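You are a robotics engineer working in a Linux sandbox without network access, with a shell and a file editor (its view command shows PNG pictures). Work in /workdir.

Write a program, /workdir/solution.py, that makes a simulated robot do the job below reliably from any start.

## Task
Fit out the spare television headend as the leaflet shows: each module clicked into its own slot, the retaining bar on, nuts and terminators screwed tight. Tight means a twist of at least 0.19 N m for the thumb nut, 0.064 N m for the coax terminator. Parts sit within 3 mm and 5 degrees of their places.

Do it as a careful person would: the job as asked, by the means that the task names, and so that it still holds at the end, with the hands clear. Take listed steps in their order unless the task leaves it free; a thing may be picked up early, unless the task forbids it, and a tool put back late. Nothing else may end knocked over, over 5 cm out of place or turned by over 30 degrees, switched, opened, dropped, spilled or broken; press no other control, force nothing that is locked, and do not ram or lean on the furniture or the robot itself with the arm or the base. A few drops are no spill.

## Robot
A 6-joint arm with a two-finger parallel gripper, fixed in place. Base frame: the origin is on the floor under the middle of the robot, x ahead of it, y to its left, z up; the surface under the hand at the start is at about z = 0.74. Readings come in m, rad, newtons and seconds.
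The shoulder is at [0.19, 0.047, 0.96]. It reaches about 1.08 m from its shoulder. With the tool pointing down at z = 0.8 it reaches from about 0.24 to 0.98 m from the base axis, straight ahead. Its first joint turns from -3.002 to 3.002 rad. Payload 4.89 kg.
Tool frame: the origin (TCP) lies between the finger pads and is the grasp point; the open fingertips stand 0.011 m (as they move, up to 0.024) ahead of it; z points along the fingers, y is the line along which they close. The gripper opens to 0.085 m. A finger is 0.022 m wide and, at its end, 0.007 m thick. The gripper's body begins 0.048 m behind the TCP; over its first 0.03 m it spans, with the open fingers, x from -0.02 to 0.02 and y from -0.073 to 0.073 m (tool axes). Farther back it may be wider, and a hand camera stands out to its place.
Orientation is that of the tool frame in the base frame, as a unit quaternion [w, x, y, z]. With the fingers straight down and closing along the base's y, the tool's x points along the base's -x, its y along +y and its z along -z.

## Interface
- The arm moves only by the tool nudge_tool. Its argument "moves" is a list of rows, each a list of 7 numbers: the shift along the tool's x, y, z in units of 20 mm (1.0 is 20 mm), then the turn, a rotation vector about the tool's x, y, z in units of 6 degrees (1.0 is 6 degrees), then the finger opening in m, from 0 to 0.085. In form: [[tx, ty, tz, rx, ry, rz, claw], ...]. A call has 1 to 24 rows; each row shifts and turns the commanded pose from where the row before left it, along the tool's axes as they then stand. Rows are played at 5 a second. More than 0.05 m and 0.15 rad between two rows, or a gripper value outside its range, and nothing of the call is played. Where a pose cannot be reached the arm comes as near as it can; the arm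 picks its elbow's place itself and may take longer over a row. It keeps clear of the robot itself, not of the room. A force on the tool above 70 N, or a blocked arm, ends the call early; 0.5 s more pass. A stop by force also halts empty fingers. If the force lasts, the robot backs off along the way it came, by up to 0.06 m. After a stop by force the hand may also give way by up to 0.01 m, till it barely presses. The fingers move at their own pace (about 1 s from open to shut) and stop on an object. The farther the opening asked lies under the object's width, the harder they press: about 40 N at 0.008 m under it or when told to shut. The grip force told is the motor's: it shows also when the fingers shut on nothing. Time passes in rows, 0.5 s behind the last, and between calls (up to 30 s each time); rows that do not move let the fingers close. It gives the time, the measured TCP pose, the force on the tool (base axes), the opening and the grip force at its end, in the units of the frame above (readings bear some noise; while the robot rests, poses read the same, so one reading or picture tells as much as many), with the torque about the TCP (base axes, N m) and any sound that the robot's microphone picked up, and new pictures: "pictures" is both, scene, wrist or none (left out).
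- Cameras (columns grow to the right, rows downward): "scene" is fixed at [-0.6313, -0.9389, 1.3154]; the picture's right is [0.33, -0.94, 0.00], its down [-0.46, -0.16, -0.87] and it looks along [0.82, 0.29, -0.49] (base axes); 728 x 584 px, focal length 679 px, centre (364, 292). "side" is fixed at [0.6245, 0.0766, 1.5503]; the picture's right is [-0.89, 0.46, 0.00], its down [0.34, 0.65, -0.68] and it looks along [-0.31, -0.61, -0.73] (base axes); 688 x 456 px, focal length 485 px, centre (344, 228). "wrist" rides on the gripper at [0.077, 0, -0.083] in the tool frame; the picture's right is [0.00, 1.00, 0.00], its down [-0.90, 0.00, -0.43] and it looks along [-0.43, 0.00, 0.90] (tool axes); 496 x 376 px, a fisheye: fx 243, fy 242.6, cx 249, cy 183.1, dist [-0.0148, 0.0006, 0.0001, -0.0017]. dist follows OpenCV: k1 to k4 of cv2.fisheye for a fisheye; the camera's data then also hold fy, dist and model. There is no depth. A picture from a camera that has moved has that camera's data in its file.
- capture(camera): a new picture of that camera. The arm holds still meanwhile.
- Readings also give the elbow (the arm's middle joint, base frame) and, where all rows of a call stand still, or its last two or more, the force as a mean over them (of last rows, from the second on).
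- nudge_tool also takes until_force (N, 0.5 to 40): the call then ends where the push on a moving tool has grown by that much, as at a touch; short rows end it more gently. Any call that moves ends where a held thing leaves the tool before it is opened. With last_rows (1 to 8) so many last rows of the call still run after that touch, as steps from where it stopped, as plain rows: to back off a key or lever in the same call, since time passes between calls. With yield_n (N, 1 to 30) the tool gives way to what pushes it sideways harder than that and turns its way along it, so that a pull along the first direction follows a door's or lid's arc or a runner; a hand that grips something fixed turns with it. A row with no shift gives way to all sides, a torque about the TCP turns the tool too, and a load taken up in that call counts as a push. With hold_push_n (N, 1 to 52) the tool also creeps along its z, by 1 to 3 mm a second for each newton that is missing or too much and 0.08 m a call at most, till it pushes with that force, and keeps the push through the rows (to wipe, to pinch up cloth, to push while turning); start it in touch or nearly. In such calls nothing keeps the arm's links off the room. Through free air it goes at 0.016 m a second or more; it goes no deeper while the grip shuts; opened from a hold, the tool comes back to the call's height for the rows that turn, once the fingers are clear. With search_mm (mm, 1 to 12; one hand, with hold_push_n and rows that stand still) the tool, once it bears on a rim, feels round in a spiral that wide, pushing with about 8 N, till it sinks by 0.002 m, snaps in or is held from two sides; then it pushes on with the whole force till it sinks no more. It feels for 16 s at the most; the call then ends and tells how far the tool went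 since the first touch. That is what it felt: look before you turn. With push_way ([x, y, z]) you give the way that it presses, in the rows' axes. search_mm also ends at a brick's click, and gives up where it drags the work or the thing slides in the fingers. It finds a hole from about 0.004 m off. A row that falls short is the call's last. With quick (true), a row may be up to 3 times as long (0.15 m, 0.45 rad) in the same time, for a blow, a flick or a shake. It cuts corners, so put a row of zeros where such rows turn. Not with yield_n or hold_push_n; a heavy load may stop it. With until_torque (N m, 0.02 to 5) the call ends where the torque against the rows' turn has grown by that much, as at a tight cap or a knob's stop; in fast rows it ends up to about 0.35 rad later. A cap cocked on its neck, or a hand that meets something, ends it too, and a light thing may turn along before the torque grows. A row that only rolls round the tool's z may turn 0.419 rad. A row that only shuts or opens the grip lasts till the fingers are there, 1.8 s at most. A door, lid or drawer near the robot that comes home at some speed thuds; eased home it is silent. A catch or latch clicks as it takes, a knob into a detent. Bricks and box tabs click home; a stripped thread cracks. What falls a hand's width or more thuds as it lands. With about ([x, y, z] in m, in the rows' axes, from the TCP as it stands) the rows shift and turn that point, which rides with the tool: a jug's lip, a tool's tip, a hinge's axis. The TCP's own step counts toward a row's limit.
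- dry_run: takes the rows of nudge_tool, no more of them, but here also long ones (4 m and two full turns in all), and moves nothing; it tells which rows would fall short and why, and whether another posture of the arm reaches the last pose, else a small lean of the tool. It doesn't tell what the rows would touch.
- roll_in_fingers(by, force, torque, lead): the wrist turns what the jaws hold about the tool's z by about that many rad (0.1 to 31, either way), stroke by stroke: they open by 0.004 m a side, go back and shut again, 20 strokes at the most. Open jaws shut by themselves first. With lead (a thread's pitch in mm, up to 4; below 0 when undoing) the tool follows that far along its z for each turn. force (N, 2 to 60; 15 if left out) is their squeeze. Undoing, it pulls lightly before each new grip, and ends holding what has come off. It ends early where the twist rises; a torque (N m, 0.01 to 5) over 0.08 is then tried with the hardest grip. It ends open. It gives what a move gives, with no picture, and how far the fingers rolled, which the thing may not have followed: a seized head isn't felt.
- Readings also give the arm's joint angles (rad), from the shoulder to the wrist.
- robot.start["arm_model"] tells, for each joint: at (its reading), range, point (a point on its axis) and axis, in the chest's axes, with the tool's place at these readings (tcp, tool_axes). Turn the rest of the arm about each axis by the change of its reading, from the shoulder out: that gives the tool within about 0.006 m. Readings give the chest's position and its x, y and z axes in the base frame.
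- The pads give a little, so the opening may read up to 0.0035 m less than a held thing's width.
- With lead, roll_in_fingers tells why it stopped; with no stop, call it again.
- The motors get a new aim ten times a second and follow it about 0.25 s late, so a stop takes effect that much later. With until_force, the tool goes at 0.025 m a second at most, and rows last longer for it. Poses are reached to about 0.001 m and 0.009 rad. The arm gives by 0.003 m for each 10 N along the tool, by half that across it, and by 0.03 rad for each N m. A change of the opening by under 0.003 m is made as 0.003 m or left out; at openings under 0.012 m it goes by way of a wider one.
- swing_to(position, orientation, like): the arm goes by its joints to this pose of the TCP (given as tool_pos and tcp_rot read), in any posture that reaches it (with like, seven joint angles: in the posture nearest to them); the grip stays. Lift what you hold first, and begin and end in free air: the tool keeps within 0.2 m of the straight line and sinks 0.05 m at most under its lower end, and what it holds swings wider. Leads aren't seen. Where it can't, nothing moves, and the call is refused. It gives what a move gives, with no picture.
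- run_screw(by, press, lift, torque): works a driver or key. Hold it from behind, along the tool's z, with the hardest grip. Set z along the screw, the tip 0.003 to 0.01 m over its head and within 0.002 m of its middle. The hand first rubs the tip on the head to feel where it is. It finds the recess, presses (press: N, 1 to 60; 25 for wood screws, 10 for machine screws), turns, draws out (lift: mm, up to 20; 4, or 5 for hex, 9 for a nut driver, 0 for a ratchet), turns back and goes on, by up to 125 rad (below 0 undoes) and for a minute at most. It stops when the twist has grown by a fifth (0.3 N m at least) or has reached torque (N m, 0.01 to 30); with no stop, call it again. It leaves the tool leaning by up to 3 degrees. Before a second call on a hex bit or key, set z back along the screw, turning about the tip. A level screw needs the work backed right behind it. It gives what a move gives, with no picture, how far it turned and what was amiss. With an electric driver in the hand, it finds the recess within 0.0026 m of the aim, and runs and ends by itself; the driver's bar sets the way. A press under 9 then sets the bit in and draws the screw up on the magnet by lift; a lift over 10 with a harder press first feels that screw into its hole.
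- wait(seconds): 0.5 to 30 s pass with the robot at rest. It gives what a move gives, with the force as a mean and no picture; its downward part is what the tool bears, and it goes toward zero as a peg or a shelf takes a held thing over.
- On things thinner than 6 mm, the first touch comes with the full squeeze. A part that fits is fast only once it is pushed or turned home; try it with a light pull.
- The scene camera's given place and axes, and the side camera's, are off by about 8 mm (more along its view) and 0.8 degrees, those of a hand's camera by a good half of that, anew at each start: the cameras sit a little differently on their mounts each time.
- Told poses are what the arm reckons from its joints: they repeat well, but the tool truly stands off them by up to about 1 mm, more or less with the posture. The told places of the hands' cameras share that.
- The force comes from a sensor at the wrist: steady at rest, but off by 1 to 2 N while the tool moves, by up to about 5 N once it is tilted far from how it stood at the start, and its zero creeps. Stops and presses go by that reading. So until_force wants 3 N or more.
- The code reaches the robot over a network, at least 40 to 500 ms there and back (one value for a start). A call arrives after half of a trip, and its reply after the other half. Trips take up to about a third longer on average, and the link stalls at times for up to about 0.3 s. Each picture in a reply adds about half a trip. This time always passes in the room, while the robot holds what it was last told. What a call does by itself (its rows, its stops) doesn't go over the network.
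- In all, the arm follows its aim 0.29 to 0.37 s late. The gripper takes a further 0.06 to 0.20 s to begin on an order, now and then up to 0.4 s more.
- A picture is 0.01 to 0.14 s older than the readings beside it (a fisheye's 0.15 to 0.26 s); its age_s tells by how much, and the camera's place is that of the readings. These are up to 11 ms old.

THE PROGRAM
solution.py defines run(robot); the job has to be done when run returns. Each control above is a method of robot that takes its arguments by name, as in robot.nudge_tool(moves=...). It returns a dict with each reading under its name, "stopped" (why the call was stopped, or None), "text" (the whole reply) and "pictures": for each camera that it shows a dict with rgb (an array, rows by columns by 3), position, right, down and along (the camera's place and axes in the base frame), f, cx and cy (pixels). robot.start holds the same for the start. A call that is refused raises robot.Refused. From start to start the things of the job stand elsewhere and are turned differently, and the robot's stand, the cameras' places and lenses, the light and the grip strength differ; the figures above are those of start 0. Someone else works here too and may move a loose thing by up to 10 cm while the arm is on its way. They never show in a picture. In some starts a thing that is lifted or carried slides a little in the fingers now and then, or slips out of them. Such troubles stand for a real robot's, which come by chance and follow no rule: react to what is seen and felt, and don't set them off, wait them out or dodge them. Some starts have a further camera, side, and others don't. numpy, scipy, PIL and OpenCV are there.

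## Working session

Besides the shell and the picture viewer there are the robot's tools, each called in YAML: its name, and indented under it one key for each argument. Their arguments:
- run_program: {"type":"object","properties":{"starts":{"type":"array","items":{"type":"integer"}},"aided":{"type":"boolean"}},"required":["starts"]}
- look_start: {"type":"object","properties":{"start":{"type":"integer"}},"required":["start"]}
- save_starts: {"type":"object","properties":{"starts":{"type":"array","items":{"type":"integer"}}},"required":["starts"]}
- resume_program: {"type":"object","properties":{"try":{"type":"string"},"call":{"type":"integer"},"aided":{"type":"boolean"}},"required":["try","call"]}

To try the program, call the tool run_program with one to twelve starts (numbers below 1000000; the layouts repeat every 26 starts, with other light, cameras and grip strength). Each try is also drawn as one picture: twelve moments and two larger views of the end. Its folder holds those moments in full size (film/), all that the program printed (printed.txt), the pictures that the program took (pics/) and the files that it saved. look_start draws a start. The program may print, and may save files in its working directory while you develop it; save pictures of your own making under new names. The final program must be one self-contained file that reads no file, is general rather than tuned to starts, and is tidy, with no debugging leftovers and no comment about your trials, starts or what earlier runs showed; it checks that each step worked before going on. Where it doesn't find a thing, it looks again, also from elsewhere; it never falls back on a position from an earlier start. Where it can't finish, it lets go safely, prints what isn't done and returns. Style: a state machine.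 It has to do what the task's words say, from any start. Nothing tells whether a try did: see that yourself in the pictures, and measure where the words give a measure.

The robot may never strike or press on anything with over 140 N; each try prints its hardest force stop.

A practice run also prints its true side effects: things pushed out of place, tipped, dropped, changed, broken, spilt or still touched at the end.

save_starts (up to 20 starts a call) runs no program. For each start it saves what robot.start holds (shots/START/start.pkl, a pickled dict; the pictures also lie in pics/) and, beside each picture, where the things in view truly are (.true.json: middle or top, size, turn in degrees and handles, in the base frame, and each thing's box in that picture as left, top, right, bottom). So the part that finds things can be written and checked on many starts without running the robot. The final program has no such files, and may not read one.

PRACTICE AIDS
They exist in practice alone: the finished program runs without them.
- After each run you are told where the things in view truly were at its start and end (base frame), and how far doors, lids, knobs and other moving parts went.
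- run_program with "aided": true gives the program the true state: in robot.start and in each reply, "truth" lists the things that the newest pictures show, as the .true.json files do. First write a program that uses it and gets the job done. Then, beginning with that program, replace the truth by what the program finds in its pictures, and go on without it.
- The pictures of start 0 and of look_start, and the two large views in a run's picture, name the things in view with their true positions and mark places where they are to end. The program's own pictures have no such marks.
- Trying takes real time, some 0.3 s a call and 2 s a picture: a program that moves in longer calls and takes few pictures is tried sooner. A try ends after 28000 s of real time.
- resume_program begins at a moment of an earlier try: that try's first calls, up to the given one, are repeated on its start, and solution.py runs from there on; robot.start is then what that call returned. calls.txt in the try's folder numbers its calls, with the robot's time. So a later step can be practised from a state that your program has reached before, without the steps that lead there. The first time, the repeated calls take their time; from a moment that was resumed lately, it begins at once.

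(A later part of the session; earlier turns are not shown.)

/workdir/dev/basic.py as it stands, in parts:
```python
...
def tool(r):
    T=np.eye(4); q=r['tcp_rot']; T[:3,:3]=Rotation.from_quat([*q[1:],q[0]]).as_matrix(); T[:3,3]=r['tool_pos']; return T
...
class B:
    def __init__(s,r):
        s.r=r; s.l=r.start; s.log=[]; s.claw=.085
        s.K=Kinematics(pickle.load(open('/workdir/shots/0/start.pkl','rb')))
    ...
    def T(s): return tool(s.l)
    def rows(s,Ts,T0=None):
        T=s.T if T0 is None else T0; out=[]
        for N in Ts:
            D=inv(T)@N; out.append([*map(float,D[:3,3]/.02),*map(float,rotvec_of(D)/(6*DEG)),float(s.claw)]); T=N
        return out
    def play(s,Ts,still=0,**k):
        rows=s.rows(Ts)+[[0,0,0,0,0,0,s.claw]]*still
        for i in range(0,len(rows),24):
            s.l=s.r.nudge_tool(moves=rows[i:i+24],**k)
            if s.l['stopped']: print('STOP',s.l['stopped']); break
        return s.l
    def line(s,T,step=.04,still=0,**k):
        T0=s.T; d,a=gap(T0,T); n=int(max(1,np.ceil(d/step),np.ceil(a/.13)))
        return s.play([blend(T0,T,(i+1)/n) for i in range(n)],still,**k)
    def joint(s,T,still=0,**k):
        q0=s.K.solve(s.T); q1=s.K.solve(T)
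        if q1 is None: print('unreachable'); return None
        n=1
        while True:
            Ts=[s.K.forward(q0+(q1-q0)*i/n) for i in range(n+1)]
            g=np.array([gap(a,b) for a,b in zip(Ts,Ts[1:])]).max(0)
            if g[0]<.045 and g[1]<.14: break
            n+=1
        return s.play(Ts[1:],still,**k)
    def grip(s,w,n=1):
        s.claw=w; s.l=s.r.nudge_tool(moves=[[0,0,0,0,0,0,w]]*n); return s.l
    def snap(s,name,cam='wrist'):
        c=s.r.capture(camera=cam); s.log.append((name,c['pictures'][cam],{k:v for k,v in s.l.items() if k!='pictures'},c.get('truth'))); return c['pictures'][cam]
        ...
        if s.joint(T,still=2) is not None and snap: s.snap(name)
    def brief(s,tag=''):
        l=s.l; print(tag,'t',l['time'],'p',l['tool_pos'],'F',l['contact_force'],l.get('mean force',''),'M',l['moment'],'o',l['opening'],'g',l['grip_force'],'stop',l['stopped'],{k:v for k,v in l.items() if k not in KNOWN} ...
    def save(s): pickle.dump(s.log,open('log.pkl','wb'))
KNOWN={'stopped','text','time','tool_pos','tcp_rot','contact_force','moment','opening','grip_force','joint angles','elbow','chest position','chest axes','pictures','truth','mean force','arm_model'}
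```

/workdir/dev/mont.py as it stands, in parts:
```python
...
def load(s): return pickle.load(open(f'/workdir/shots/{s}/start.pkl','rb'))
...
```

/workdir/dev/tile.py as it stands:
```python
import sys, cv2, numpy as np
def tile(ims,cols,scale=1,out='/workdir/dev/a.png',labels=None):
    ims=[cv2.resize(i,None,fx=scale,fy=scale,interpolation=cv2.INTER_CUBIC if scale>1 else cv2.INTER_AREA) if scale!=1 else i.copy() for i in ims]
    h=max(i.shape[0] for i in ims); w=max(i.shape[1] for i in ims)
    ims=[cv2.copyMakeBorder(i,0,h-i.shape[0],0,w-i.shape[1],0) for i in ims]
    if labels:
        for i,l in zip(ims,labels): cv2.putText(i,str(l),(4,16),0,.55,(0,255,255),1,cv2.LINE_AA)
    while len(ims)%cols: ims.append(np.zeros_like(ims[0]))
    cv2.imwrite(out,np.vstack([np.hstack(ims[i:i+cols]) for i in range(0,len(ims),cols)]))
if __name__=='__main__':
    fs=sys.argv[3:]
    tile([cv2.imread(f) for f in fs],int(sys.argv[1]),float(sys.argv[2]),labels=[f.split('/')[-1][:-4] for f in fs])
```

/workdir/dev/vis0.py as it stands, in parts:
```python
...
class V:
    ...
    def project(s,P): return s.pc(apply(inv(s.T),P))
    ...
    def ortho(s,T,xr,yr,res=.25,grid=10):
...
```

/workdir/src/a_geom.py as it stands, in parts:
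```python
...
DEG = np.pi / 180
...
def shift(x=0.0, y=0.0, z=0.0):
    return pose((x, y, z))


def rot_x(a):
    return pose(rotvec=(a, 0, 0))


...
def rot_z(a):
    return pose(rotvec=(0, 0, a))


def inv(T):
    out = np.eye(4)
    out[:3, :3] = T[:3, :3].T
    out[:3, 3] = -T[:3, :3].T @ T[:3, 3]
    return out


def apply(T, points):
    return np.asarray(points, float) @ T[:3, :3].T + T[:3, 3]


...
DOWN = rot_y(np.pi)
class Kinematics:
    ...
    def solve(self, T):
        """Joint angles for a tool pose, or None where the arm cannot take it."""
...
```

View /workdir/dev/a.png

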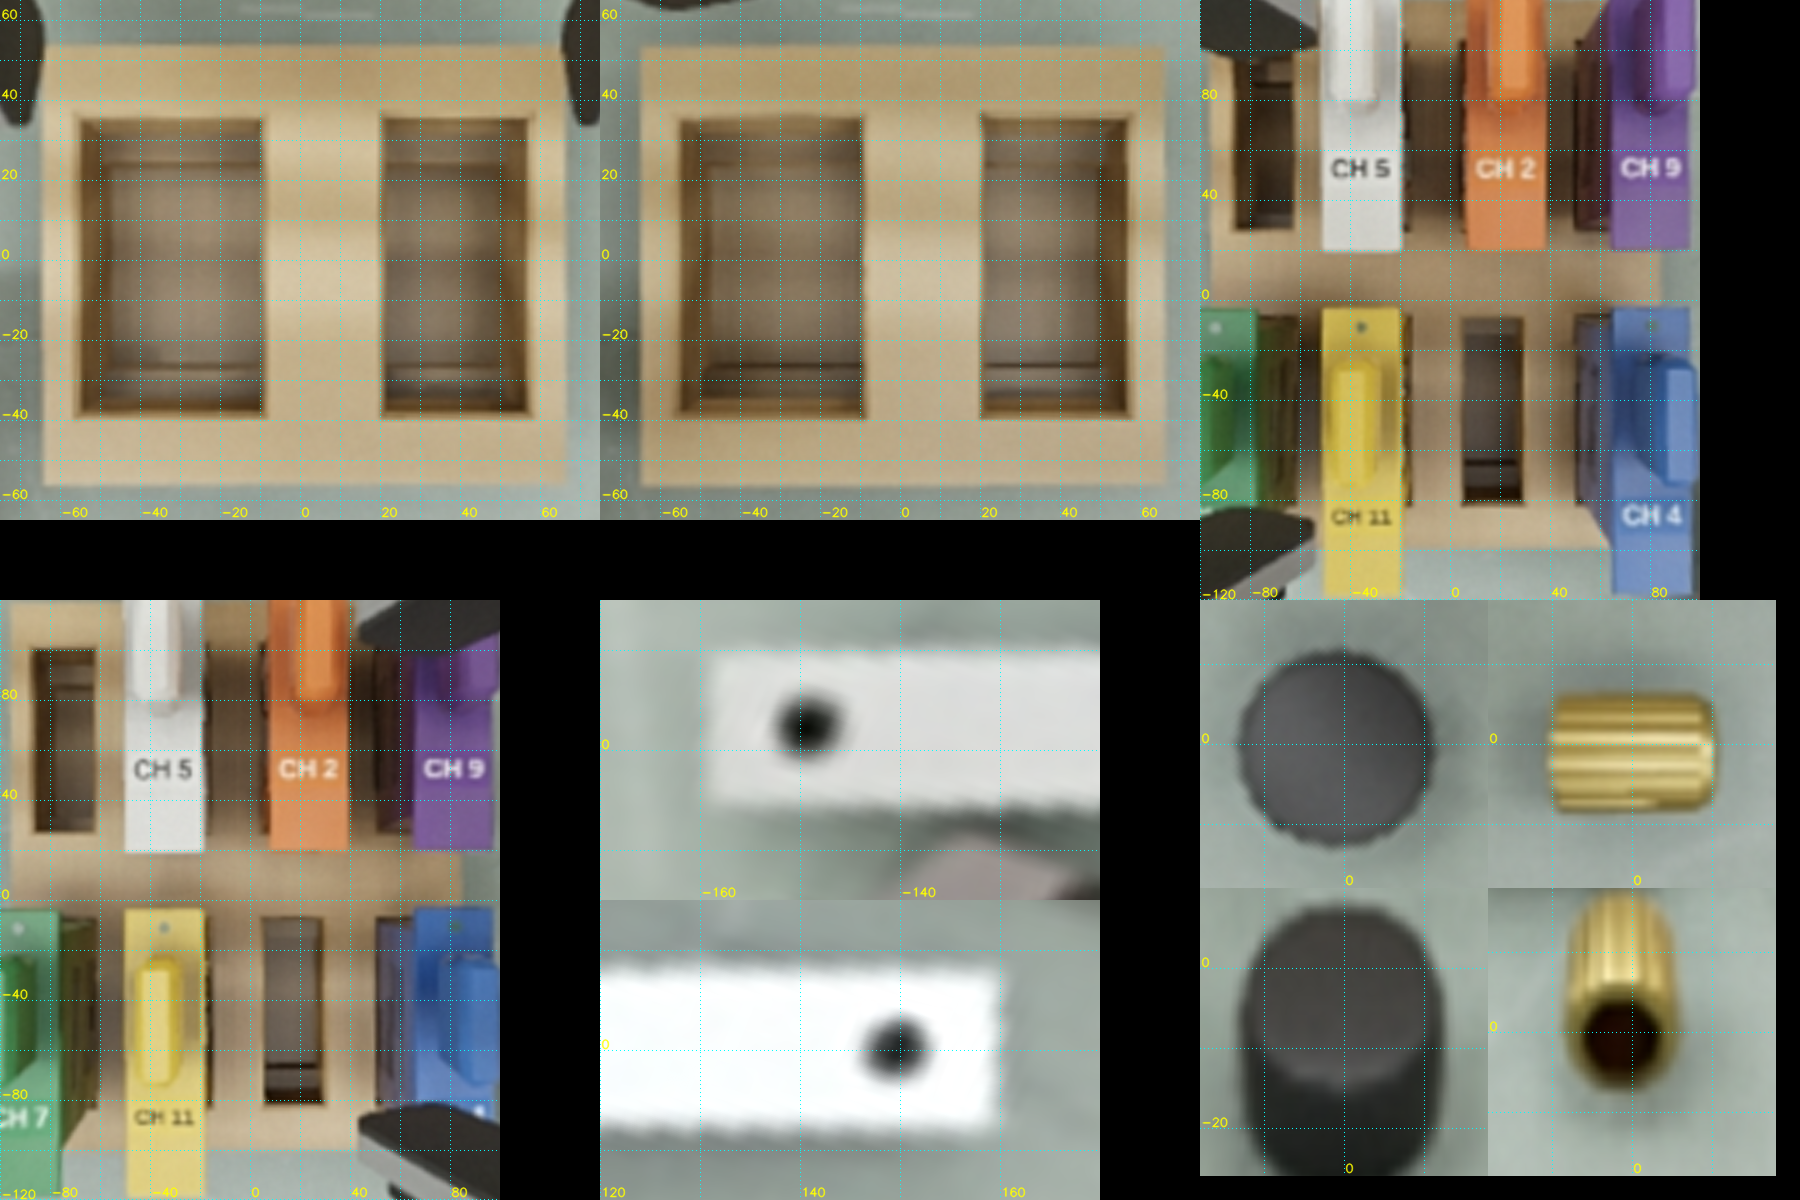

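```bash
cd /workdir/dev && python3 - <<'E'
from vis0 import *
from basic import tool
o=[]
for s in range(26):
    d=pickle.load(open(f'/workdir/shots/{s}/start.pkl','rb')); T=tool(d)
    for c in('scene','side'):
        v=V(d['pictures'][c]); e=apply(inv(T),v.T[:3,3]); n=np.linalg.norm(e)
        uv=v.project(apply(T,[[0,0,-.15],[0,0,0]]))
        if uv.min()>0 and (abs(e[0])/n>.95 or abs(e[1])/n>.95): print(s,c,(e/n).round(2),n.round(2),uv.round().tolist())
def g(s,c,side):
    d=pickle.load(open(f'/workdir/shots/{s}/start.pkl','rb')); T=tool(d); v=V(d['pictures'][c]); v.img=255*(v.img/255)**.55
    P=T@(rot_x(-np.pi/2) if side else rot_z(np.pi/2)@rot_x(-np.pi/2))
    return v.ortho(P,(-130,130),(-40,260),.4,20)
tile([g(10,'scene',1),g(11,'scene',1),g(17,'scene',0)],3)
E
```

```text
8 scene [ 0.11 -0.96 -0.25] 1.31 [[213.0, 84.0], [220.0, 180.0]]
11 scene [-0.07 -0.99 -0.15] 0.82 [[261.0, 49.0], [269.0, 163.0]]
25 scene [ 0.26 -0.96 -0.05] 1.31 [[60.0, 95.0], [70.0, 175.0]]
```

View /workdir/dev/a.png

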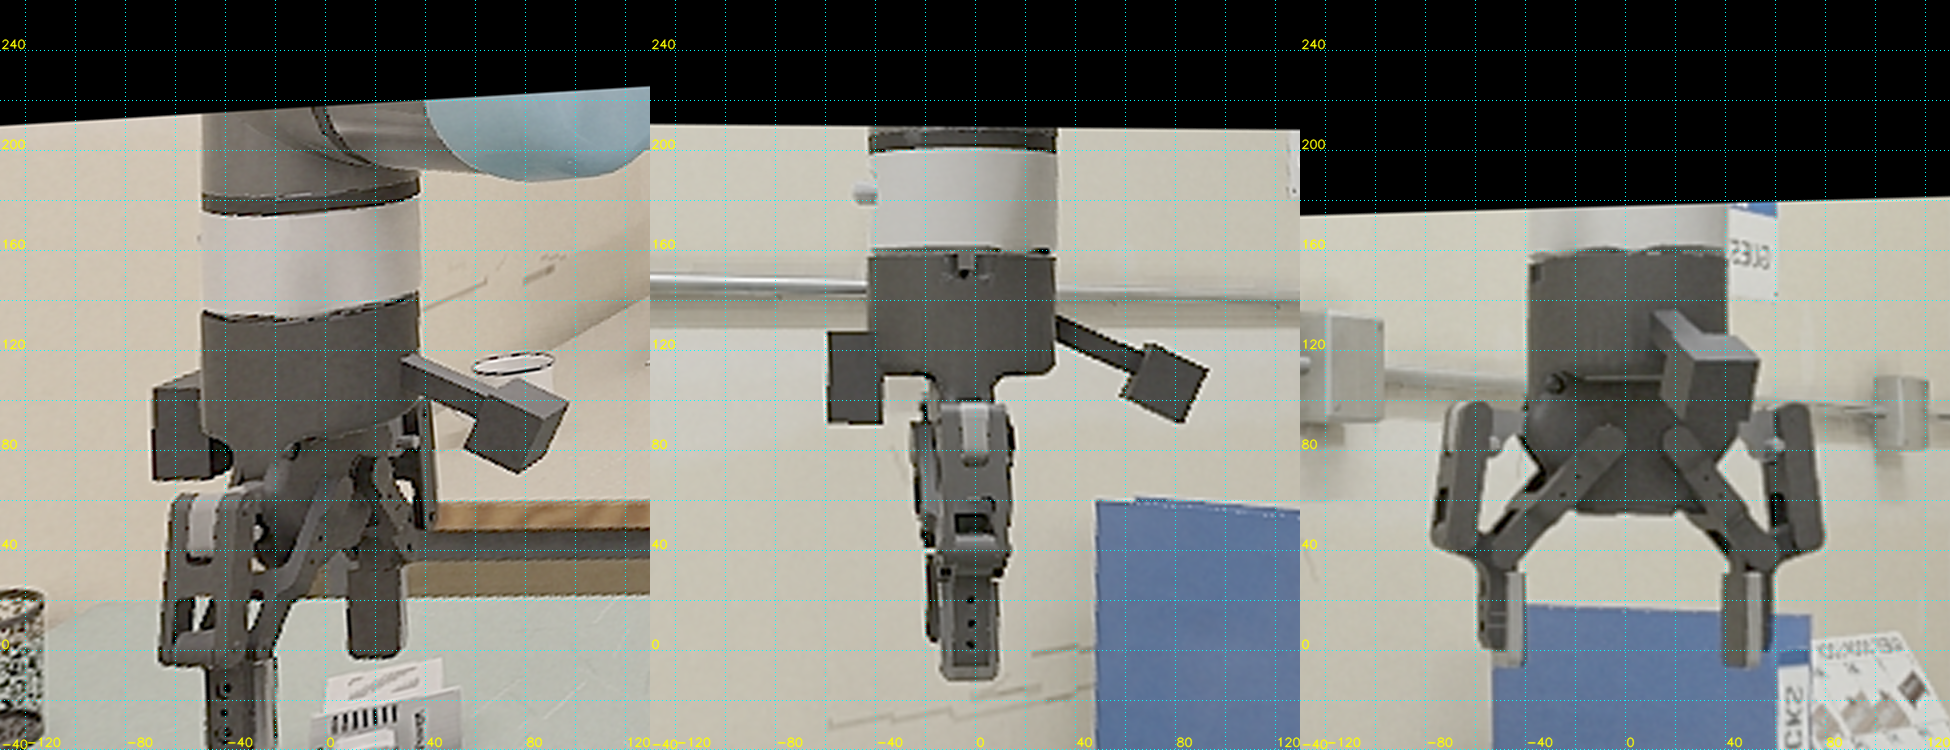

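```bash
cd /workdir && python3 - <<'E'
s=open('dev/basic.py').read()
s=s.replace("s.r=r; s.l=r.start; s.log=[]; s.claw=.085","s.r=r; s.l=r.start; s.log=[]; s.claw=min(.085,r.start['opening']); s.aim=tool(s.l); s.f=open('notes.txt','w')")
s=s.replace("T=s.T if T0 is None else T0; out=[]","T=s.aim; out=[]")
s=s.replace("""            if s.l['stopped']: print('STOP',s.l['stopped']); break
        return s.l""","""            if s.l['stopped']: break
        s.aim=s.T if s.l['stopped'] or 'hold_push_n' in k else Ts[-1] if Ts else s.aim
        return s.l""")
s=s.replace("T0=s.T; d,a=gap","T0=s.aim; d,a=gap").replace("q0=s.K.solve(s.T);","q0=np.delete(s.l['joint angles'],2);")
s=s.replace("l=s.l; print(tag,'t',l['time'],'p',l['tool_pos'],","l=s.l; print(tag,'t',l['time'],'p',(apply(inv(F),l['tool_pos'])*1e3).round(1),'d',((s.T[:3,3]-s.aim[:3,3])*1e3).round(1),")
s=s.replace("def brief(s,tag=''):","def brief(s,tag='',F=np.eye(4)):").replace("if k not in KNOWN})","if k not in KNOWN},file=s.f,flush=True)")
open('dev/basic.py','w').write(s)
E
cat > solution.py <<'E'
import sys; sys.path.insert(0,'/workdir/dev')
from basic import *
def run(robot):
    b=B(robot)
    CH=shift(.4376,.4373,.74)@rot_z(-45*DEG+.001)
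    TOP=rot_z(np.pi/2)@DOWN   # tool x toward -y
    def up(h): b.line(shift(z=h)@b.aim)
    # card
    M=shift(.3026,.7763,.7995)@rot_z(-30*DEG)@shift(0,.002,.0265)
    G=shift(0,.013,.029)@TOP
    b.claw=.03; b.joint(shift(z=.06)@M@G); b.line(M@G,still=1); b.brief('at',M); b.snap('pre')
    b.grip(0); b.brief('grip',M); up(.09); b.l=robot.wait(seconds=.5); b.brief('lift',M); b.snap('held')
    S=CH@shift(-.099,.001,.091)
    b.joint(shift(z=.10)@S@G); b.line(shift(z=.085)@S@G,still=2); b.brief('over',S); b.snap('over')
    b.line(shift(z=.012)@S@G,step=.005,until_force=6); b.brief('in',S)
    for i in range(16):
        b.line(shift(z=-.0015)@b.aim,still=2); b.brief('step',S)
        if b.l['contact_force'][2]>32: break
    b.line(shift(z=.002)@b.T,still=2); b.brief('relax',S)
    b.grip(.017); b.brief('open',S); up(.06); b.snap('done')
    # bar
    Bar=shift(.5406,.5333,.747)@rot_z(-26*DEG)
    G=shift(z=.0195)@DOWN@rot_z(np.pi/2)@rot_z(np.pi/2)
    b.claw=.04; b.joint(shift(z=.15)@Bar@G); b.line(Bar@G,still=1); b.brief('at',Bar); b.grip(0); b.brief('grip',Bar); up(.15); b.l=robot.wait(seconds=.5); b.brief('lift',Bar); b.snap('bar')
    S=CH@shift(-.02545,-.044,.102)
    b.joint(shift(z=.05)@S@G); b.line(shift(z=.028)@S@G,still=2); b.brief('over',S); b.snap('over'); b.snap('over','scene');b.snap('over','side')
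    b.line(shift(z=-.004)@S@G,step=.003,until_force=5); b.brief('down',S); b.snap('down')
    b.play([],still=12,hold_push_n=8,search_mm=4); b.brief('search',S); b.snap('down'); b.snap('down','side')
    b.save()
E
```

```text
(no output)
```

run_program:
  starts: [3]
  aided: true

```text
start 3: the program ran to its end; ended at 63 s after 42 calls; force stops 0; side effects: he bar is still touched; picture: runs/007_start3/film.png
truly, at the start (base frame, m): retaining bar middle [0.541, 0.534, 0.747], turned 154.0 degrees; power module middle [0.691, 0.008, 0.763], turned -179.0 degrees; fan module middle [0.555, 0.136, 0.758], turned -57.0 degrees; channel card middle [0.303, 0.777, 0.799], turned -30.0 degrees; channel card middle [0.288, 0.659, 0.799], turned -30.0 degrees; channel card middle [0.263, 0.8, 0.799], turned -30.0 degrees; channel card middle [0.169, 0.727, 0.799], turned -30.0 degrees; channel card middle [0.343, 0.754, 0.799], turned -30.0 degrees; channel card middle [0.209, 0.704, 0.799], turned -30.0 degrees; blank filler middle [0.198, 0.501, 0.752], turned 134.0 degrees; thumb nut middle [0.377, 0.372, 0.748], turned 160.0 degrees; thumb nut middle [0.615, 0.207, 0.748], turned 158.0 degrees; coax terminator middle [0.742, 0.384, 0.747], turned 134.0 degrees; coax terminator middle [0.472, 0.193, 0.747], turned -64.0 degrees; headend chassis middle [0.438, 0.438, 0.799], turned -45.0 degrees; module stand middle [0.698, 0.278, 0.758], turned -45.0 degrees
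truly, at the end (base frame, m): retaining bar middle [0.395, 0.426, 0.888], turned 139.0 degrees; power module middle [0.691, 0.008, 0.763], turned -179.0 degrees; fan module middle [0.555, 0.136, 0.758], turned -57.0 degrees; channel card middle [0.34, 0.493, 0.866], turned -50.0 degrees; channel card middle [0.293, 0.648, 0.799], turned -34.0 degrees; channel card middle [0.278, 0.791, 0.799], turned -34.0 degrees; channel card middle [0.178, 0.726, 0.799], turned -34.0 degrees; channel card middle [0.359, 0.736, 0.8], turned -34.0 degrees; channel card middle [0.217, 0.7, 0.799], turned -34.0 degrees; blank filler middle [0.198, 0.501, 0.752], turned 134.0 degrees; thumb nut middle [0.377, 0.372, 0.748], turned 160.0 degrees; thumb nut middle [0.615, 0.207, 0.748], turned 158.0 degrees; coax terminator middle [0.742, 0.384, 0.747], turned 134.0 degrees; coax terminator middle [0.472, 0.193, 0.747], turned -64.0 degrees; headend chassis middle [0.438, 0.438, 0.799], turned -45.0 degrees; card stand middle [0.268, 0.734, 0.758], turned -34.0 degrees
```

```bash
cd /workdir && R=$(ls -d runs/* | tail -1); cat $R/notes.txt; python3 dev/tile.py 4 1 $(ls $R/pics/*.png | tail -n +4)
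```

```text
at t 4.8 p [-0.2 13.  28.6] d [-0.2  0.1 -0.4] F [-0.2, 0.0, 0.5]  M [0.01, -0.03, 0.02] o 0.0304 g 0.0 stop None {"joints allow a turn about the tool's z of": [2.967, -2.967]}
grip t 6.4 p [-0.3 12.9 28.8] d [-0.3  0.1 -0.2] F [-0.4, -0.3, 0.6] [-0.32, -0.18, 0.43] M [0.04, -0.05, 0.03] o 0.012 g 35.6 stop None {"joints allow a turn about the tool's z of": [2.967, -2.967]}
lift t 8.8 p [ -0.7  13.  119.3] d [-0.6  0.3  0.3] F [-0.1, 0.0, -1.7] [-0.23, 0.0, -1.63] M [0.0, -0.02, 0.0] o 0.012 g 35.3 stop None {}
over t 12.3 p [ -0.3  13.  114. ] d [-0.2  0.2  0. ] F [-1.1, -1.2, -1.6] [-0.66, -0.96, -1.36] M [-0.02, 0.02, 0.03] o 0.012 g 35.7 stop None {"joints allow a turn about the tool's z of": [2.967, -2.967]}
in t 13.6 p [ -0.3  12.8 111.4] d [0. 0. 0.] F [-0.9, -0.9, 0.8]  M [0.05, -0.03, 0.03] o 0.012 g 35.4 stop stopped in row 3: the force on the tool changed by as much as was asked; the commanded pose now lies on the row's line, as far along as the tool got {"joints allow a turn about the tool's z of": [2.967, -2.967], 'stopped in row 3': "the force on the tool changed by as much as was asked; the commanded pose now lies on the row's line, as far along as the tool got"}
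step t 14.9 p [ -0.3  12.6 111.4] d [-0.2 -0.1  1.5] F [-1.2, -0.8, 3.0] [-1.05, -0.85, 2.81] M [0.04, -0.09, 0.02] o 0.012 g 36.1 stop None {"joints allow a turn about the tool's z of": [2.967, -2.967]}
step t 16.2 p [ -0.3  12.5 111.4] d [-0.2 -0.2  3. ] F [-1.8, -1.4, 7.3] [-2.14, -1.66, 7.13] M [-0.03, -0.03, 0.02] o 0.012 g 35.3 stop None {"joints allow a turn about the tool's z of": [2.967, -2.967]}
step t 17.6 p [ -0.2  12.9 111.4] d [0.1 0.  4.5] F [-3.5, -2.5, 10.5] [-3.35, -2.51, 10.24] M [-0.07, 0.0, 0.02] o 0.012 g 36.0 stop None {"joints allow a turn about the tool's z of": [2.967, -2.967]}
step t 18.9 p [ -0.3  12.5 111.4] d [-0.2 -0.2  6. ] F [-4.6, -3.4, 14.2] [-3.39, -2.81, 13.53] M [-0.09, 0.01, 0.02] o 0.012 g 35.4 stop None {"joints allow a turn about the tool's z of": [2.967, -2.967]}
step t 20.2 p [ -0.2  12.6 111.4] d [-0.1 -0.2  7.5] F [-4.8, -3.8, 16.8] [-4.8, -3.81, 16.44] M [-0.13, 0.08, 0.01] o 0.012 g 35.7 stop None {"joints allow a turn about the tool's z of": [2.967, -2.967]}
step t 21.5 p [ -0.2  12.3 111.3] d [-0.3 -0.4  8.9] F [-5.1, -4.4, 21.2] [-4.77, -4.05, 19.96] M [-0.12, 0.11, 0.03] o 0.012 g 36.2 stop None {"joints allow a turn about the tool's z of": [2.967, -2.967]}
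step t 22.8 p [ -0.2  12.3 111.3] d [-0.3 -0.4 10.4] F [-5.9, -4.7, 23.1] [-5.64, -4.76, 22.94] M [-0.16, 0.08, 0.03] o 0.012 g 35.8 stop None {"joints allow a turn about the tool's z of": [2.967, -2.967]}
step t 24.1 p [ -0.2  12.3 111.3] d [-0.3 -0.4 11.9] F [-6.1, -5.4, 25.4] [-6.09, -5.21, 25.33] M [-0.14, 0.11, 0.03] o 0.012 g 35.9 stop None {"joints allow a turn about the tool's z of": [2.967, -2.967]}
step t 25.4 p [ -0.2  12.2 111.2] d [-0.4 -0.5 13.3] F [-6.6, -6.1, 29.6] [-6.84, -5.99, 29.59] M [-0.16, 0.15, 0.03] o 0.012 g 35.9 stop None {"joints allow a turn about the tool's z of": [2.967, -2.967]}
step t 26.7 p [ -0.2  12.2 111.2] d [-0.4 -0.5 14.8] F [-7.2, -6.7, 31.6] [-7.21, -6.38, 31.77] M [-0.12, 0.11, 0.03] o 0.012 g 35.9 stop None {"joints allow a turn about the tool's z of": [2.967, -2.967]}
step t 28.0 p [ -0.4  12.  111.3] d [-0.7 -0.5 16.4] F [-8.1, -6.8, 35.7] [-7.99, -7.2, 36.02] M [-0.22, 0.11, 0.03] o 0.012 g 35.8 stop None {"joints allow a turn about the tool's z of": [2.967, -2.967]}
relax t 29.4 p [ -0.2  11.6 112.7] d [-0.1 -0.4 -0.6] F [-1.3, -0.9, -1.7] [-1.05, -0.51, -0.64] M [-0.08, 0.04, 0.01] o 0.012 g 35.9 stop None {"joints allow a turn about the tool's z of": [2.967, -2.967]}
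open t 30.5 p [ -0.1  12.  113.6] d [ 0.2 -0.2  0.3] F [-0.3, -0.2, 0.1] [-0.48, -0.23, -0.3] M [0.03, -0.04, 0.0] o 0.0173 g 0.0 stop None {"joints allow a turn about the tool's z of": [2.967, -2.967]}
at t 37.0 p [ 0.9  0.7 19.7] d [1.1 0.2 0.2] F [-0.1, -0.4, 0.3]  M [0.06, -0.02, 0.02] o 0.0403 g 0.0 stop None {"joints allow a turn about the tool's z of": [5.061, -0.873]}
grip t 38.7 p [ 0.9  0.8 19.8] d [1.1 0.3 0.3] F [0.1, -0.1, 0.8] [-0.03, -0.23, 0.51] M [0.05, 0.02, 0.03] o 0.0152 g 36.2 stop None {"joints allow a turn about the tool's z of": [5.061, -0.873]}
lift t 41.2 p [  0.3   0.4 169.6] d [0.4 0.2 0.1] F [-0.5, -0.2, -2.6] [-0.34, -0.15, -2.53] M [0.02, -0.08, -0.02] o 0.0152 g 36.4 stop None {}
over t 44.4 p [ 0.2  3.2 62.5] d [ 2.4  2.1 15. ] F [3.9, 0.6, 31.5] [4.12, 0.96, 30.21] M [0.15, -0.26, 0.73] o 0.0157 g 35.7 stop None {"joints allow a turn about the tool's z of": [4.712, -1.222]}
down t 45.7 p [-0.1  2.8 61.5] d [0. 0. 0.] F [1.1, 1.7, -2.4]  M [0.11, -0.02, 0.31] o 0.0152 g 35.6 stop stopped in row 2: the force on the tool changed by as much as was asked; the commanded pose now lies on the row's line, as far along as the tool got {"joints allow a turn about the tool's z of": [4.712, -1.222], 'stopped in row 2': "the force on the tool changed by as much as was asked; the commanded pose now lies on the row's line, as far along as the tool got"}
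search t 63.1 p [ 2.4  5.6 57.5] d [0. 0. 0.] F [-1.3, -1.1, 7.6] [0.92, 0.32, 6.04] M [-0.1, -0.11, 0.04] o 0.0152 g 36.0 stop None {"joints allow a turn about the tool's z of": [4.712, -1.222], 'the tool went since the first touch': [0.0034, -0.0005, -0.0034]}
```

View /workdir/dev/a.png

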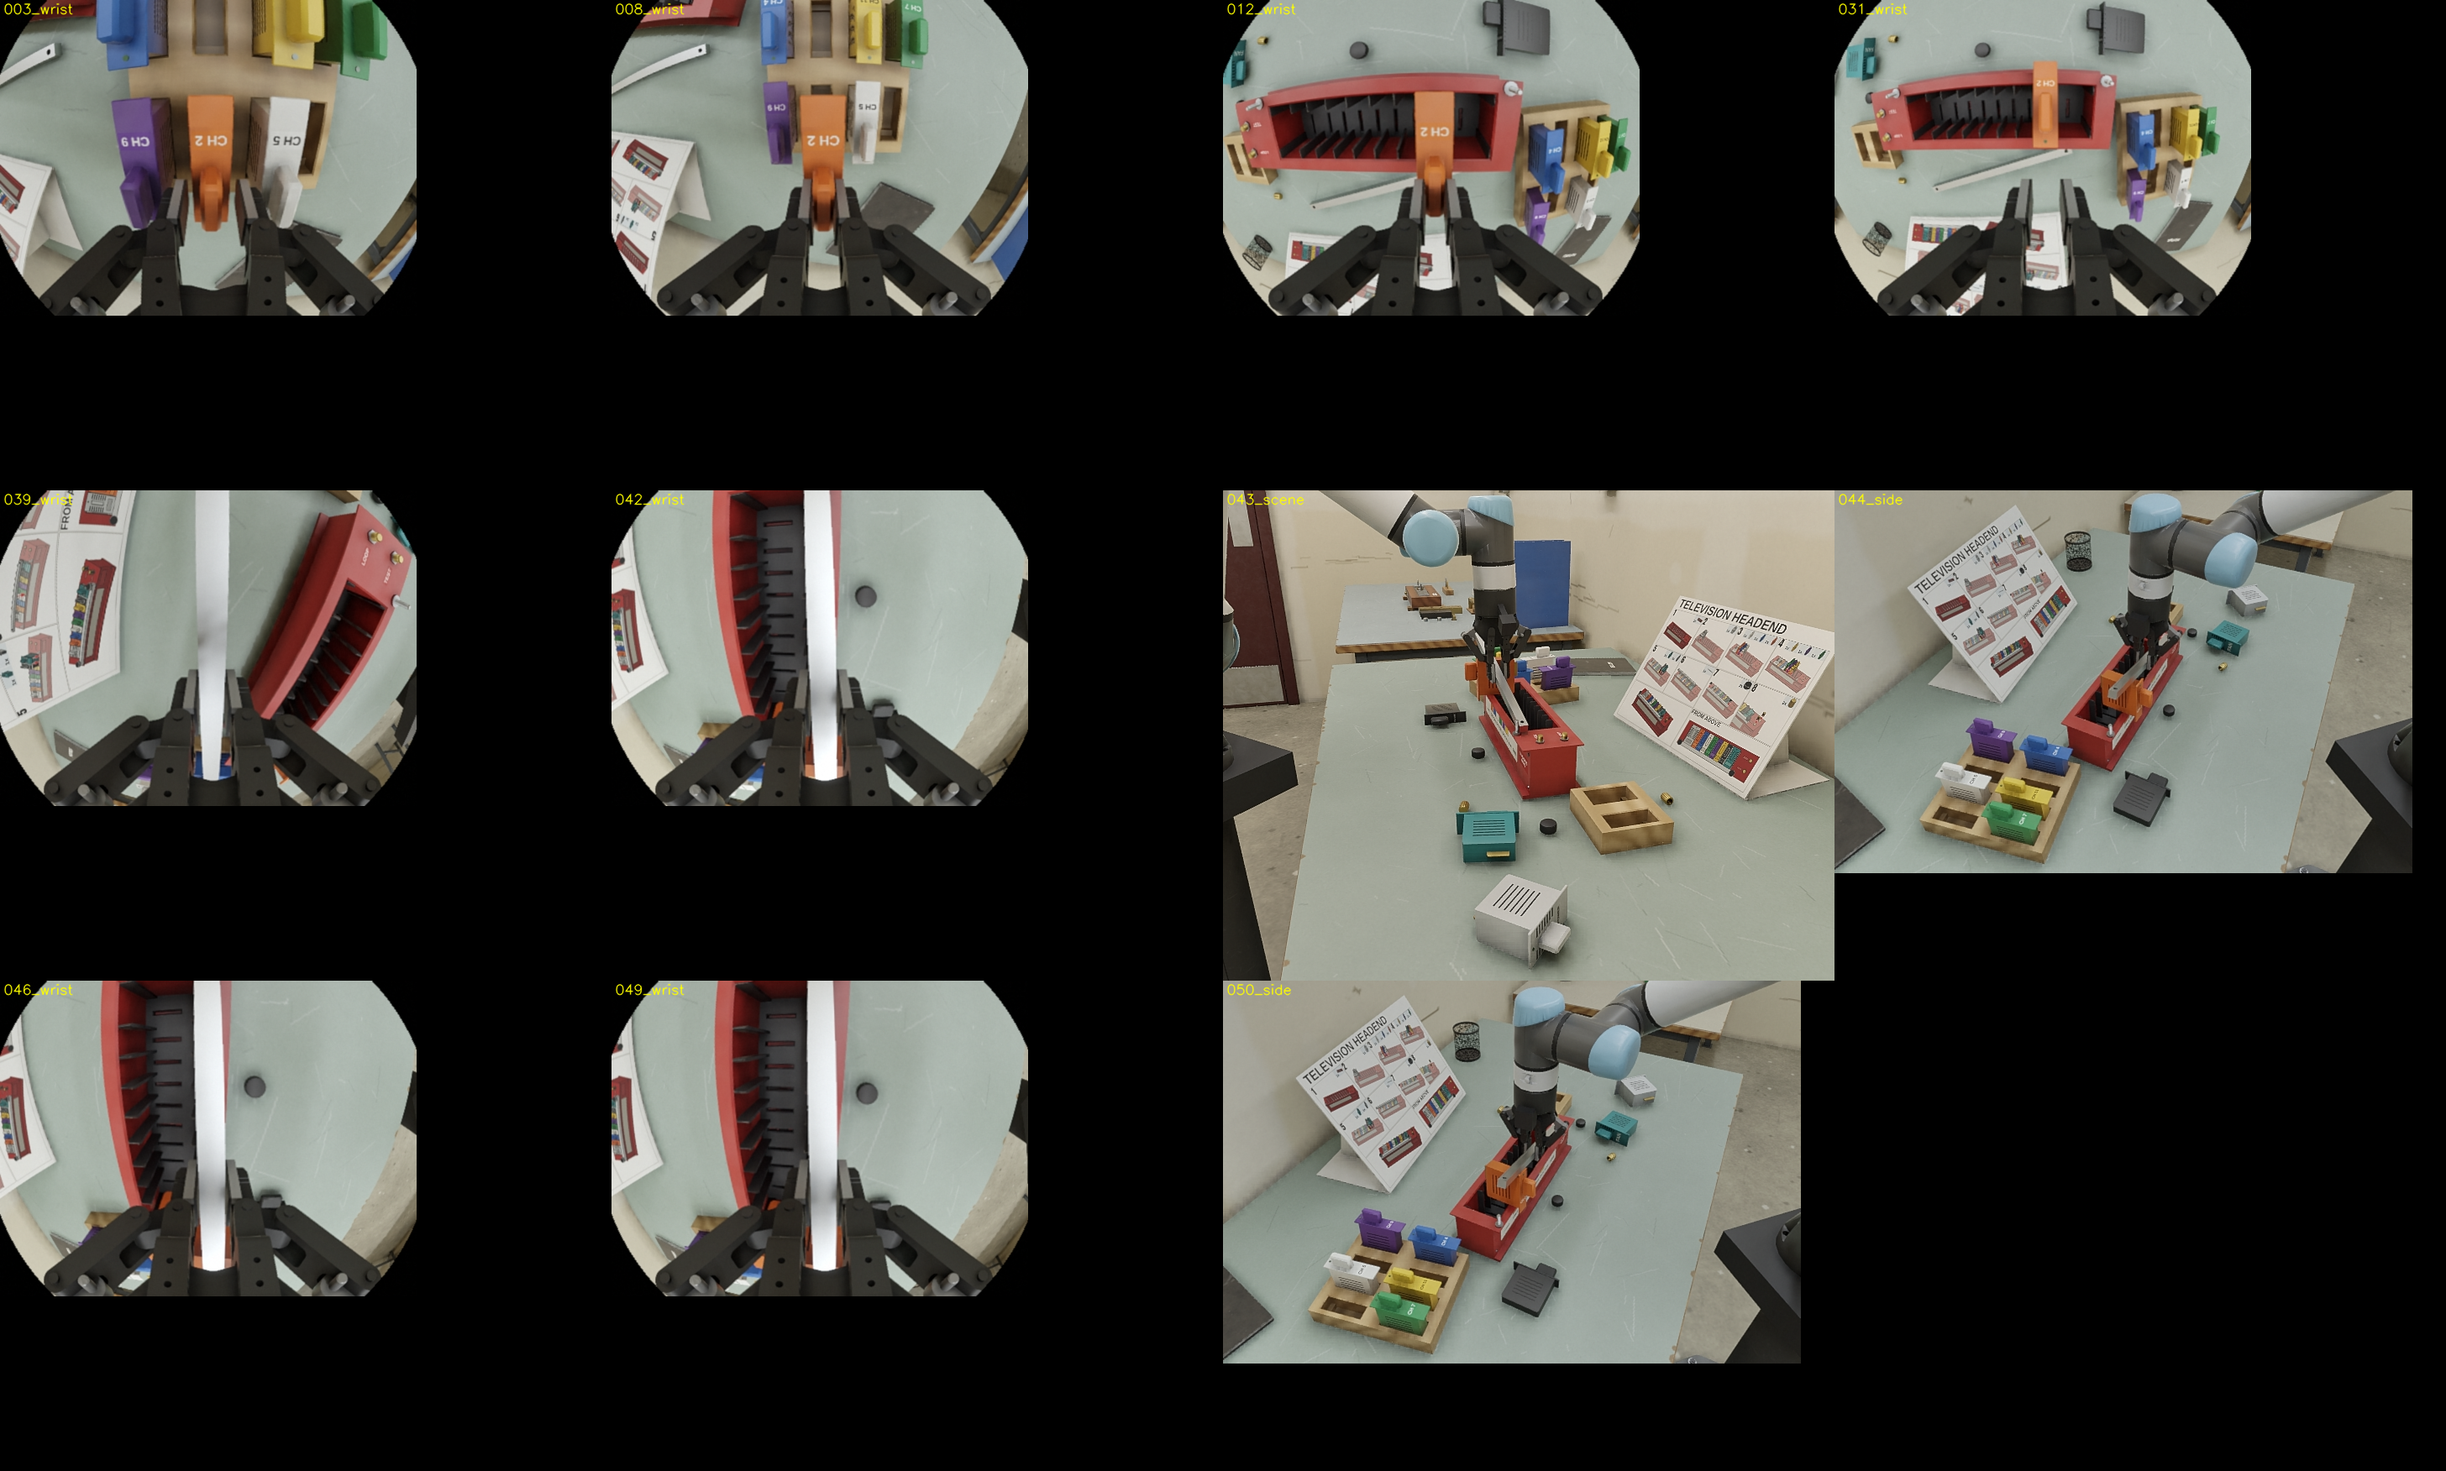

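```bash
cd /workdir && python3 - <<'E'
s=open('dev/basic.py').read()
s=s.replace("if k not in KNOWN}","if k not in KNOWN and not k.startswith(('joints allow','stopped in'))}").replace("'stop',l['stopped'],","'stop',(l['stopped'] or '')[:45],").replace("'F',l['contact_force'],l.get('mean force',''),","'F',l.get('mean force',l['contact_force']),")
open('dev/basic.py','w').write(s)
E
cat > solution.py <<'E'
import sys; sys.path.insert(0,'/workdir/dev')
from basic import *
def run(robot):
    b=B(robot)
    CH=shift(.4376,.4373,.74)@rot_z(-45*DEG+.001)
    TOP=rot_z(np.pi/2)@DOWN   # tool x toward -y
    def up(h): b.line(shift(z=h)@b.aim)
    M=shift(.3026,.7763,.7995)@rot_z(-30*DEG)@shift(0,.002,.0265)
    G=shift(0,.013,.029)@TOP
    b.claw=.03; b.joint(shift(z=.06)@M@G); b.line(M@G,still=1)
    b.grip(0); up(.15); b.snap('held')
    S=CH@shift(-.099,.001,.091)
    b.joint(shift(z=.14)@S@G); b.line(shift(z=.085)@S@G,still=2); b.brief('over',S); b.snap('over')
    b.line(shift(z=.002)@S@G,step=.005,until_force=6); b.brief('in',S)
    for i in range(12):
        b.line(shift(z=-.002)@b.aim,still=2); b.brief('step',S)
        if b.l['contact_force'][2]>32: break
    b.line(shift(z=.001)@b.T,still=2); b.brief('relax',S)
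    b.grip(.017); b.brief('open',S); up(.06); b.snap('done')
    # bar
    Bar=shift(.5406,.5333,.747)@rot_z(-26.3*DEG)
    G=shift(z=.0195)@DOWN@rot_z(np.pi/2)@rot_z(np.pi/2)
    b.claw=.04; b.joint(shift(z=.15)@Bar@G); b.line(Bar@G,still=1); b.brief('at',Bar); b.grip(0); up(.17)
    S=CH@shift(-.02545,-.044,.102)
    b.joint(shift(z=.07)@S@G); b.line(shift(z=.028)@S@G,still=2); b.brief('over',S); b.snap('over')
    b.line(shift(z=-.004)@S@G,step=.003,until_force=5); b.brief('down',S); b.snap('down')
    b.play([],still=12,hold_push_n=8,search_mm=4); b.brief('search',S); b.snap('down'); b.snap('down','side')
    b.grip(.025); up(.08); b.snap('bar')
    # nut
    N=shift(.3766,.3713,.74)@rot_z(-45*DEG); G=shift(z=.028)@TOP
    b.claw=.045; b.joint(shift(z=.15)@N@G); b.line(N@G,still=1); b.brief('at',N); b.grip(0); b.brief('grip',N); up(.17); b.snap('nut')
    S=CH@shift(.1241,-.044,.109)
    b.joint(shift(z=.05)@S@G); b.line(shift(z=.014)@S@G,still=2); b.brief('over',S); b.snap('over')
    b.line(shift(z=-.004)@S@G,step=.002,until_force=4); b.brief('down',S)
    b.play([],still=6,hold_push_n=6,search_mm=3); b.brief('search',S); b.snap('down')
    for i in range(4):
        b.l=robot.roll_in_fingers(by=12,torque=.25,lead=1.0); b.aim=b.T; b.brief('roll',S); print(b.l['text'].split('\n')[-3:],b.l['stopped'],file=b.f)
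    b.snap('rolled')
    b.save()
E
```

```text
(no output)
```

run_program:
  starts: [3]
  aided: true

```text
start 3: the program ran to its end; ended at 96 s after 56 calls; force stops 0; side effects: he chassis is still touched; picture: runs/008_start3/film.png
truly, at the start (base frame, m): retaining bar middle [0.541, 0.534, 0.747], turned 154.0 degrees; power module middle [0.691, 0.008, 0.763], turned -179.0 degrees; fan module middle [0.555, 0.136, 0.758], turned -57.0 degrees; channel card middle [0.303, 0.777, 0.799], turned -30.0 degrees; channel card middle [0.288, 0.659, 0.799], turned -30.0 degrees; channel card middle [0.263, 0.8, 0.799], turned -30.0 degrees; channel card middle [0.169, 0.727, 0.799], turned -30.0 degrees; channel card middle [0.343, 0.754, 0.799], turned -30.0 degrees; channel card middle [0.209, 0.704, 0.799], turned -30.0 degrees; blank filler middle [0.198, 0.501, 0.752], turned 134.0 degrees; thumb nut middle [0.377, 0.372, 0.748], turned 160.0 degrees; thumb nut middle [0.615, 0.207, 0.748], turned 158.0 degrees; coax terminator middle [0.742, 0.384, 0.747], turned 134.0 degrees; coax terminator middle [0.472, 0.193, 0.747], turned -64.0 degrees; headend chassis middle [0.438, 0.438, 0.799], turned -45.0 degrees; module stand middle [0.698, 0.278, 0.758], turned -45.0 degrees
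truly, at the end (base frame, m): retaining bar middle [0.388, 0.423, 0.857], turned 136.0 degrees; power module middle [0.691, 0.008, 0.763], turned -179.0 degrees; fan module middle [0.555, 0.136, 0.758], turned -57.0 degrees; channel card middle [0.367, 0.506, 0.827], turned -45.0 degrees; channel card middle [0.288, 0.659, 0.799], turned -30.0 degrees; channel card middle [0.263, 0.8, 0.799], turned -30.0 degrees; channel card middle [0.169, 0.727, 0.799], turned -30.0 degrees; channel card middle [0.343, 0.754, 0.799], turned -30.0 degrees; channel card middle [0.209, 0.704, 0.799], turned -30.0 degrees; blank filler middle [0.198, 0.501, 0.752], turned 134.0 degrees; thumb nut middle [0.37, 0.372, 0.749], turned -67.0 degrees; thumb nut middle [0.615, 0.207, 0.748], turned 158.0 degrees; coax terminator middle [0.742, 0.384, 0.747], turned 134.0 degrees; coax terminator middle [0.472, 0.193, 0.747], turned -64.0 degrees; headend chassis middle [0.438, 0.438, 0.799], turned -45.0 degrees; module stand middle [0.698, 0.278, 0.758], turned -45.0 degrees
```

```bash
cd /workdir && R=$(ls -d runs/* | tail -1); cat $R/notes.txt; python3 dev/tile.py 4 .8 $(ls $R/pics/*wrist.png | tail -n +2)
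```

```text
over t 11.6 p [ -0.7  13.  114.4] d [-0.5  0.5  0.4] F [0.27, 0.04, -1.29] M [0.05, -0.01, 0.03] o 0.012 g 35.4 stop  {}
in t 14.5 p [-0.5 13.  70.9] d [0. 0. 0.] F [0.1, -0.1, -1.6] M [0.09, -0.04, 0.02] o 0.012 g 35.7 stop stopped in row 11: the force on the tool chan {}
step t 15.8 p [-0.5 13.1 71.2] d [0.  0.1 2.3] F [-0.36, -0.42, 2.6] M [-0.01, -0.02, 0.02] o 0.012 g 35.6 stop  {}
step t 17.1 p [-0.5 13.2 71.2] d [0.1 0.1 4.3] F [-0.85, -0.82, 7.18] M [-0.03, 0.03, 0.01] o 0.012 g 35.6 stop  {}
step t 18.4 p [-0.5 13.3 70.6] d [0.2 0.2 5.7] F [-1.45, -1.34, 10.4] M [-0.05, 0.08, 0.01] o 0.012 g 35.5 stop  {}
step t 19.7 p [-0.6 13.  66.7] d [-0.1  0.1  3.8] F [-0.68, -0.8, 5.55] M [-0.06, 0.07, 0.02] o 0.012 g 35.9 stop  {}
step t 21.0 p [-0.5 13.1 65.1] d [0.  0.1 4.2] F [-1.04, -1.08, 6.2] M [-0.05, 0.07, 0.01] o 0.012 g 36.0 stop  {}
step t 22.4 p [-0.5 13.2 63.8] d [0.1 0.1 4.9] F [-1.6, -1.62, 9.18] M [-0.07, 0.1, -0.02] o 0.012 g 35.9 stop  {}
step t 23.7 p [-0.6 13.  63.1] d [-0.1  0.1  6.2] F [-2.05, -1.96, 11.15] M [-0.09, 0.09, -0.02] o 0.012 g 36.0 stop  {}
step t 25.0 p [-0.6 13.  59.7] d [-0.1  0.1  4.8] F [-1.77, -1.88, 9.06] M [-0.12, 0.06, -0.02] o 0.012 g 35.8 stop  {}
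step t 26.3 p [-0.5 13.  57.9] d [0. 0. 5.] F [-1.6, -1.59, 8.83] M [-0.09, 0.05, -0.01] o 0.012 g 36.3 stop  {}
step t 27.6 p [-0.5 13.1 56. ] d [0.  0.1 5.1] F [-1.52, -1.24, 8.93] M [-0.11, 0.09, -0.01] o 0.012 g 35.2 stop  {}
step t 28.9 p [-0.5 13.  54.2] d [0.  0.  5.3] F [-1.54, -1.76, 8.89] M [-0.06, 0.06, -0.01] o 0.012 g 34.7 stop  {}
step t 30.2 p [-0.3 13.2 52.4] d [0.2 0.  5.5] F [-1.84, -1.78, 8.79] M [-0.11, 0.09, -0.01] o 0.012 g 35.5 stop  {}
relax t 31.5 p [-0.3 13.  52.4] d [-0.1 -0.1 -1. ] F [-0.05, -0.02, -4.16] M [0.04, -0.03, 0.01] o 0.012 g 35.3 stop  {}
open t 33.5 p [-0.3 13.  52.5] d [-0.1 -0.1 -0.9] F [-0.2, -0.18, -0.63] M [0.03, -0.03, 0.01] o 0.0173 g 0.0 stop  {}
at t 40.0 p [ 0.2 -0.6 20.1] d [-0.1 -0.6  0.6] F [-0.4, -0.2, 0.3] M [0.02, -0.05, 0.03] o 0.0403 g 0.0 stop  {}
over t 46.6 p [ 0.3 -0.2 48.7] d [ 0.1 -0.3  1.2] F [0.04, 0.0, -1.76] M [0.02, 0.01, 0.02] o 0.0147 g 35.5 stop  {}
down t 48.7 p [ 1.   0.1 35.5] d [0. 0. 0.] F [0.1, 0.0, 0.6] M [-0.02, -0.05, 0.01] o 0.0147 g 36.0 stop stopped in row 7: the force on the tool chang {}
search t 54.3 p [-0.3 -0.4 35.8] d [0. 0. 0.] F [-0.17, -0.32, 5.98] M [0.02, -0.01, -0.02] o 0.0152 g 36.1 stop stopped in row 12: it sank and bears again, o {'the tool went since the first touch': [-0.0011, 0.0003, -0.0001]}
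at t 61.7 p [ 0.   3.1 37.7] d [2.2 2.2 9.7] F [1.2, 2.2, 23.3] M [0.83, -0.34, -0.05] o 0.0448 g 0.0 stop  {}
grip t 63.2 p [ 0.1  3.  37.7] d [2.2 2.1 9.7] F [0.72, 1.51, 24.1] M [0.83, -0.29, -0.02] o 0.024 g 35.7 stop  {}
over t 67.8 p [ 0.3  0.2 42.2] d [ 0.3 -0.1  0.2] F [0.15, 0.01, -0.14] M [0.03, 0.01, 0.03] o 0.0 g 28.7 stop  {}
down t 69.9 p [ 0.2  0.  33.8] d [0. 0. 0.] F [0.0, 0.1, 0.3] M [-0.01, -0.01, 0.02] o 0.0 g 25.9 stop stopped in row 7: the force on the tool chang {}
search t 87.2 p [-1.6  1.9 33.6] d [0. 0. 0.] F [-0.77, -1.19, 6.13] M [0.03, -0.03, 0.01] o 0.0 g 29.0 stop  {'the tool went since the first touch': [0.0001, 0.0027, 0.0]}
roll t 89.5 p [-1.6  1.9 33.6] d [0. 0. 0.] F [0.21, -0.64, 1.0] M [0.08, 0.05, 0.02] o 0.0 g 28.7 stop the jaws are shut, and hold nothing {'fingers rolled': 0.0, 'strokes': 0}
['fingers rolled: 0.0', 'strokes: 0', 'stopped: the jaws are shut, and hold nothing'] the jaws are shut, and hold nothing
roll t 91.8 p [-1.6  1.9 33.6] d [0. 0. 0.] F [0.01, -0.6, 0.09] M [0.08, 0.02, 0.01] o 0.0 g 29.5 stop the jaws are shut, and hold nothing {'fingers rolled': 0.0, 'strokes': 0}
['fingers rolled: 0.0', 'strokes: 0', 'stopped: the jaws are shut, and hold nothing'] the jaws are shut, and hold nothing
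roll t 94.0 p [-1.6  1.9 33.6] d [0. 0. 0.] F [0.08, -0.57, 0.07] M [0.07, 0.01, 0.02] o 0.0 g 29.1 stop the jaws are shut, and hold nothing {'fingers rolled': 0.0, 'strokes': 0}
['fingers rolled: 0.0', 'strokes: 0', 'stopped: the jaws are shut, and hold nothing'] the jaws are shut, and hold nothing
roll t 96.2 p [-1.6  1.9 33.6] d [0. 0. 0.] F [0.09, -0.57, 0.05] M [0.05, 0.01, 0.0] o 0.0 g 29.4 stop the jaws are shut, and hold nothing {'fingers rolled': 0.0, 'strokes': 0}
['fingers rolled: 0.0', 'strokes: 0', 'stopped: the jaws are shut, and hold nothing'] the jaws are shut, and hold nothing
```

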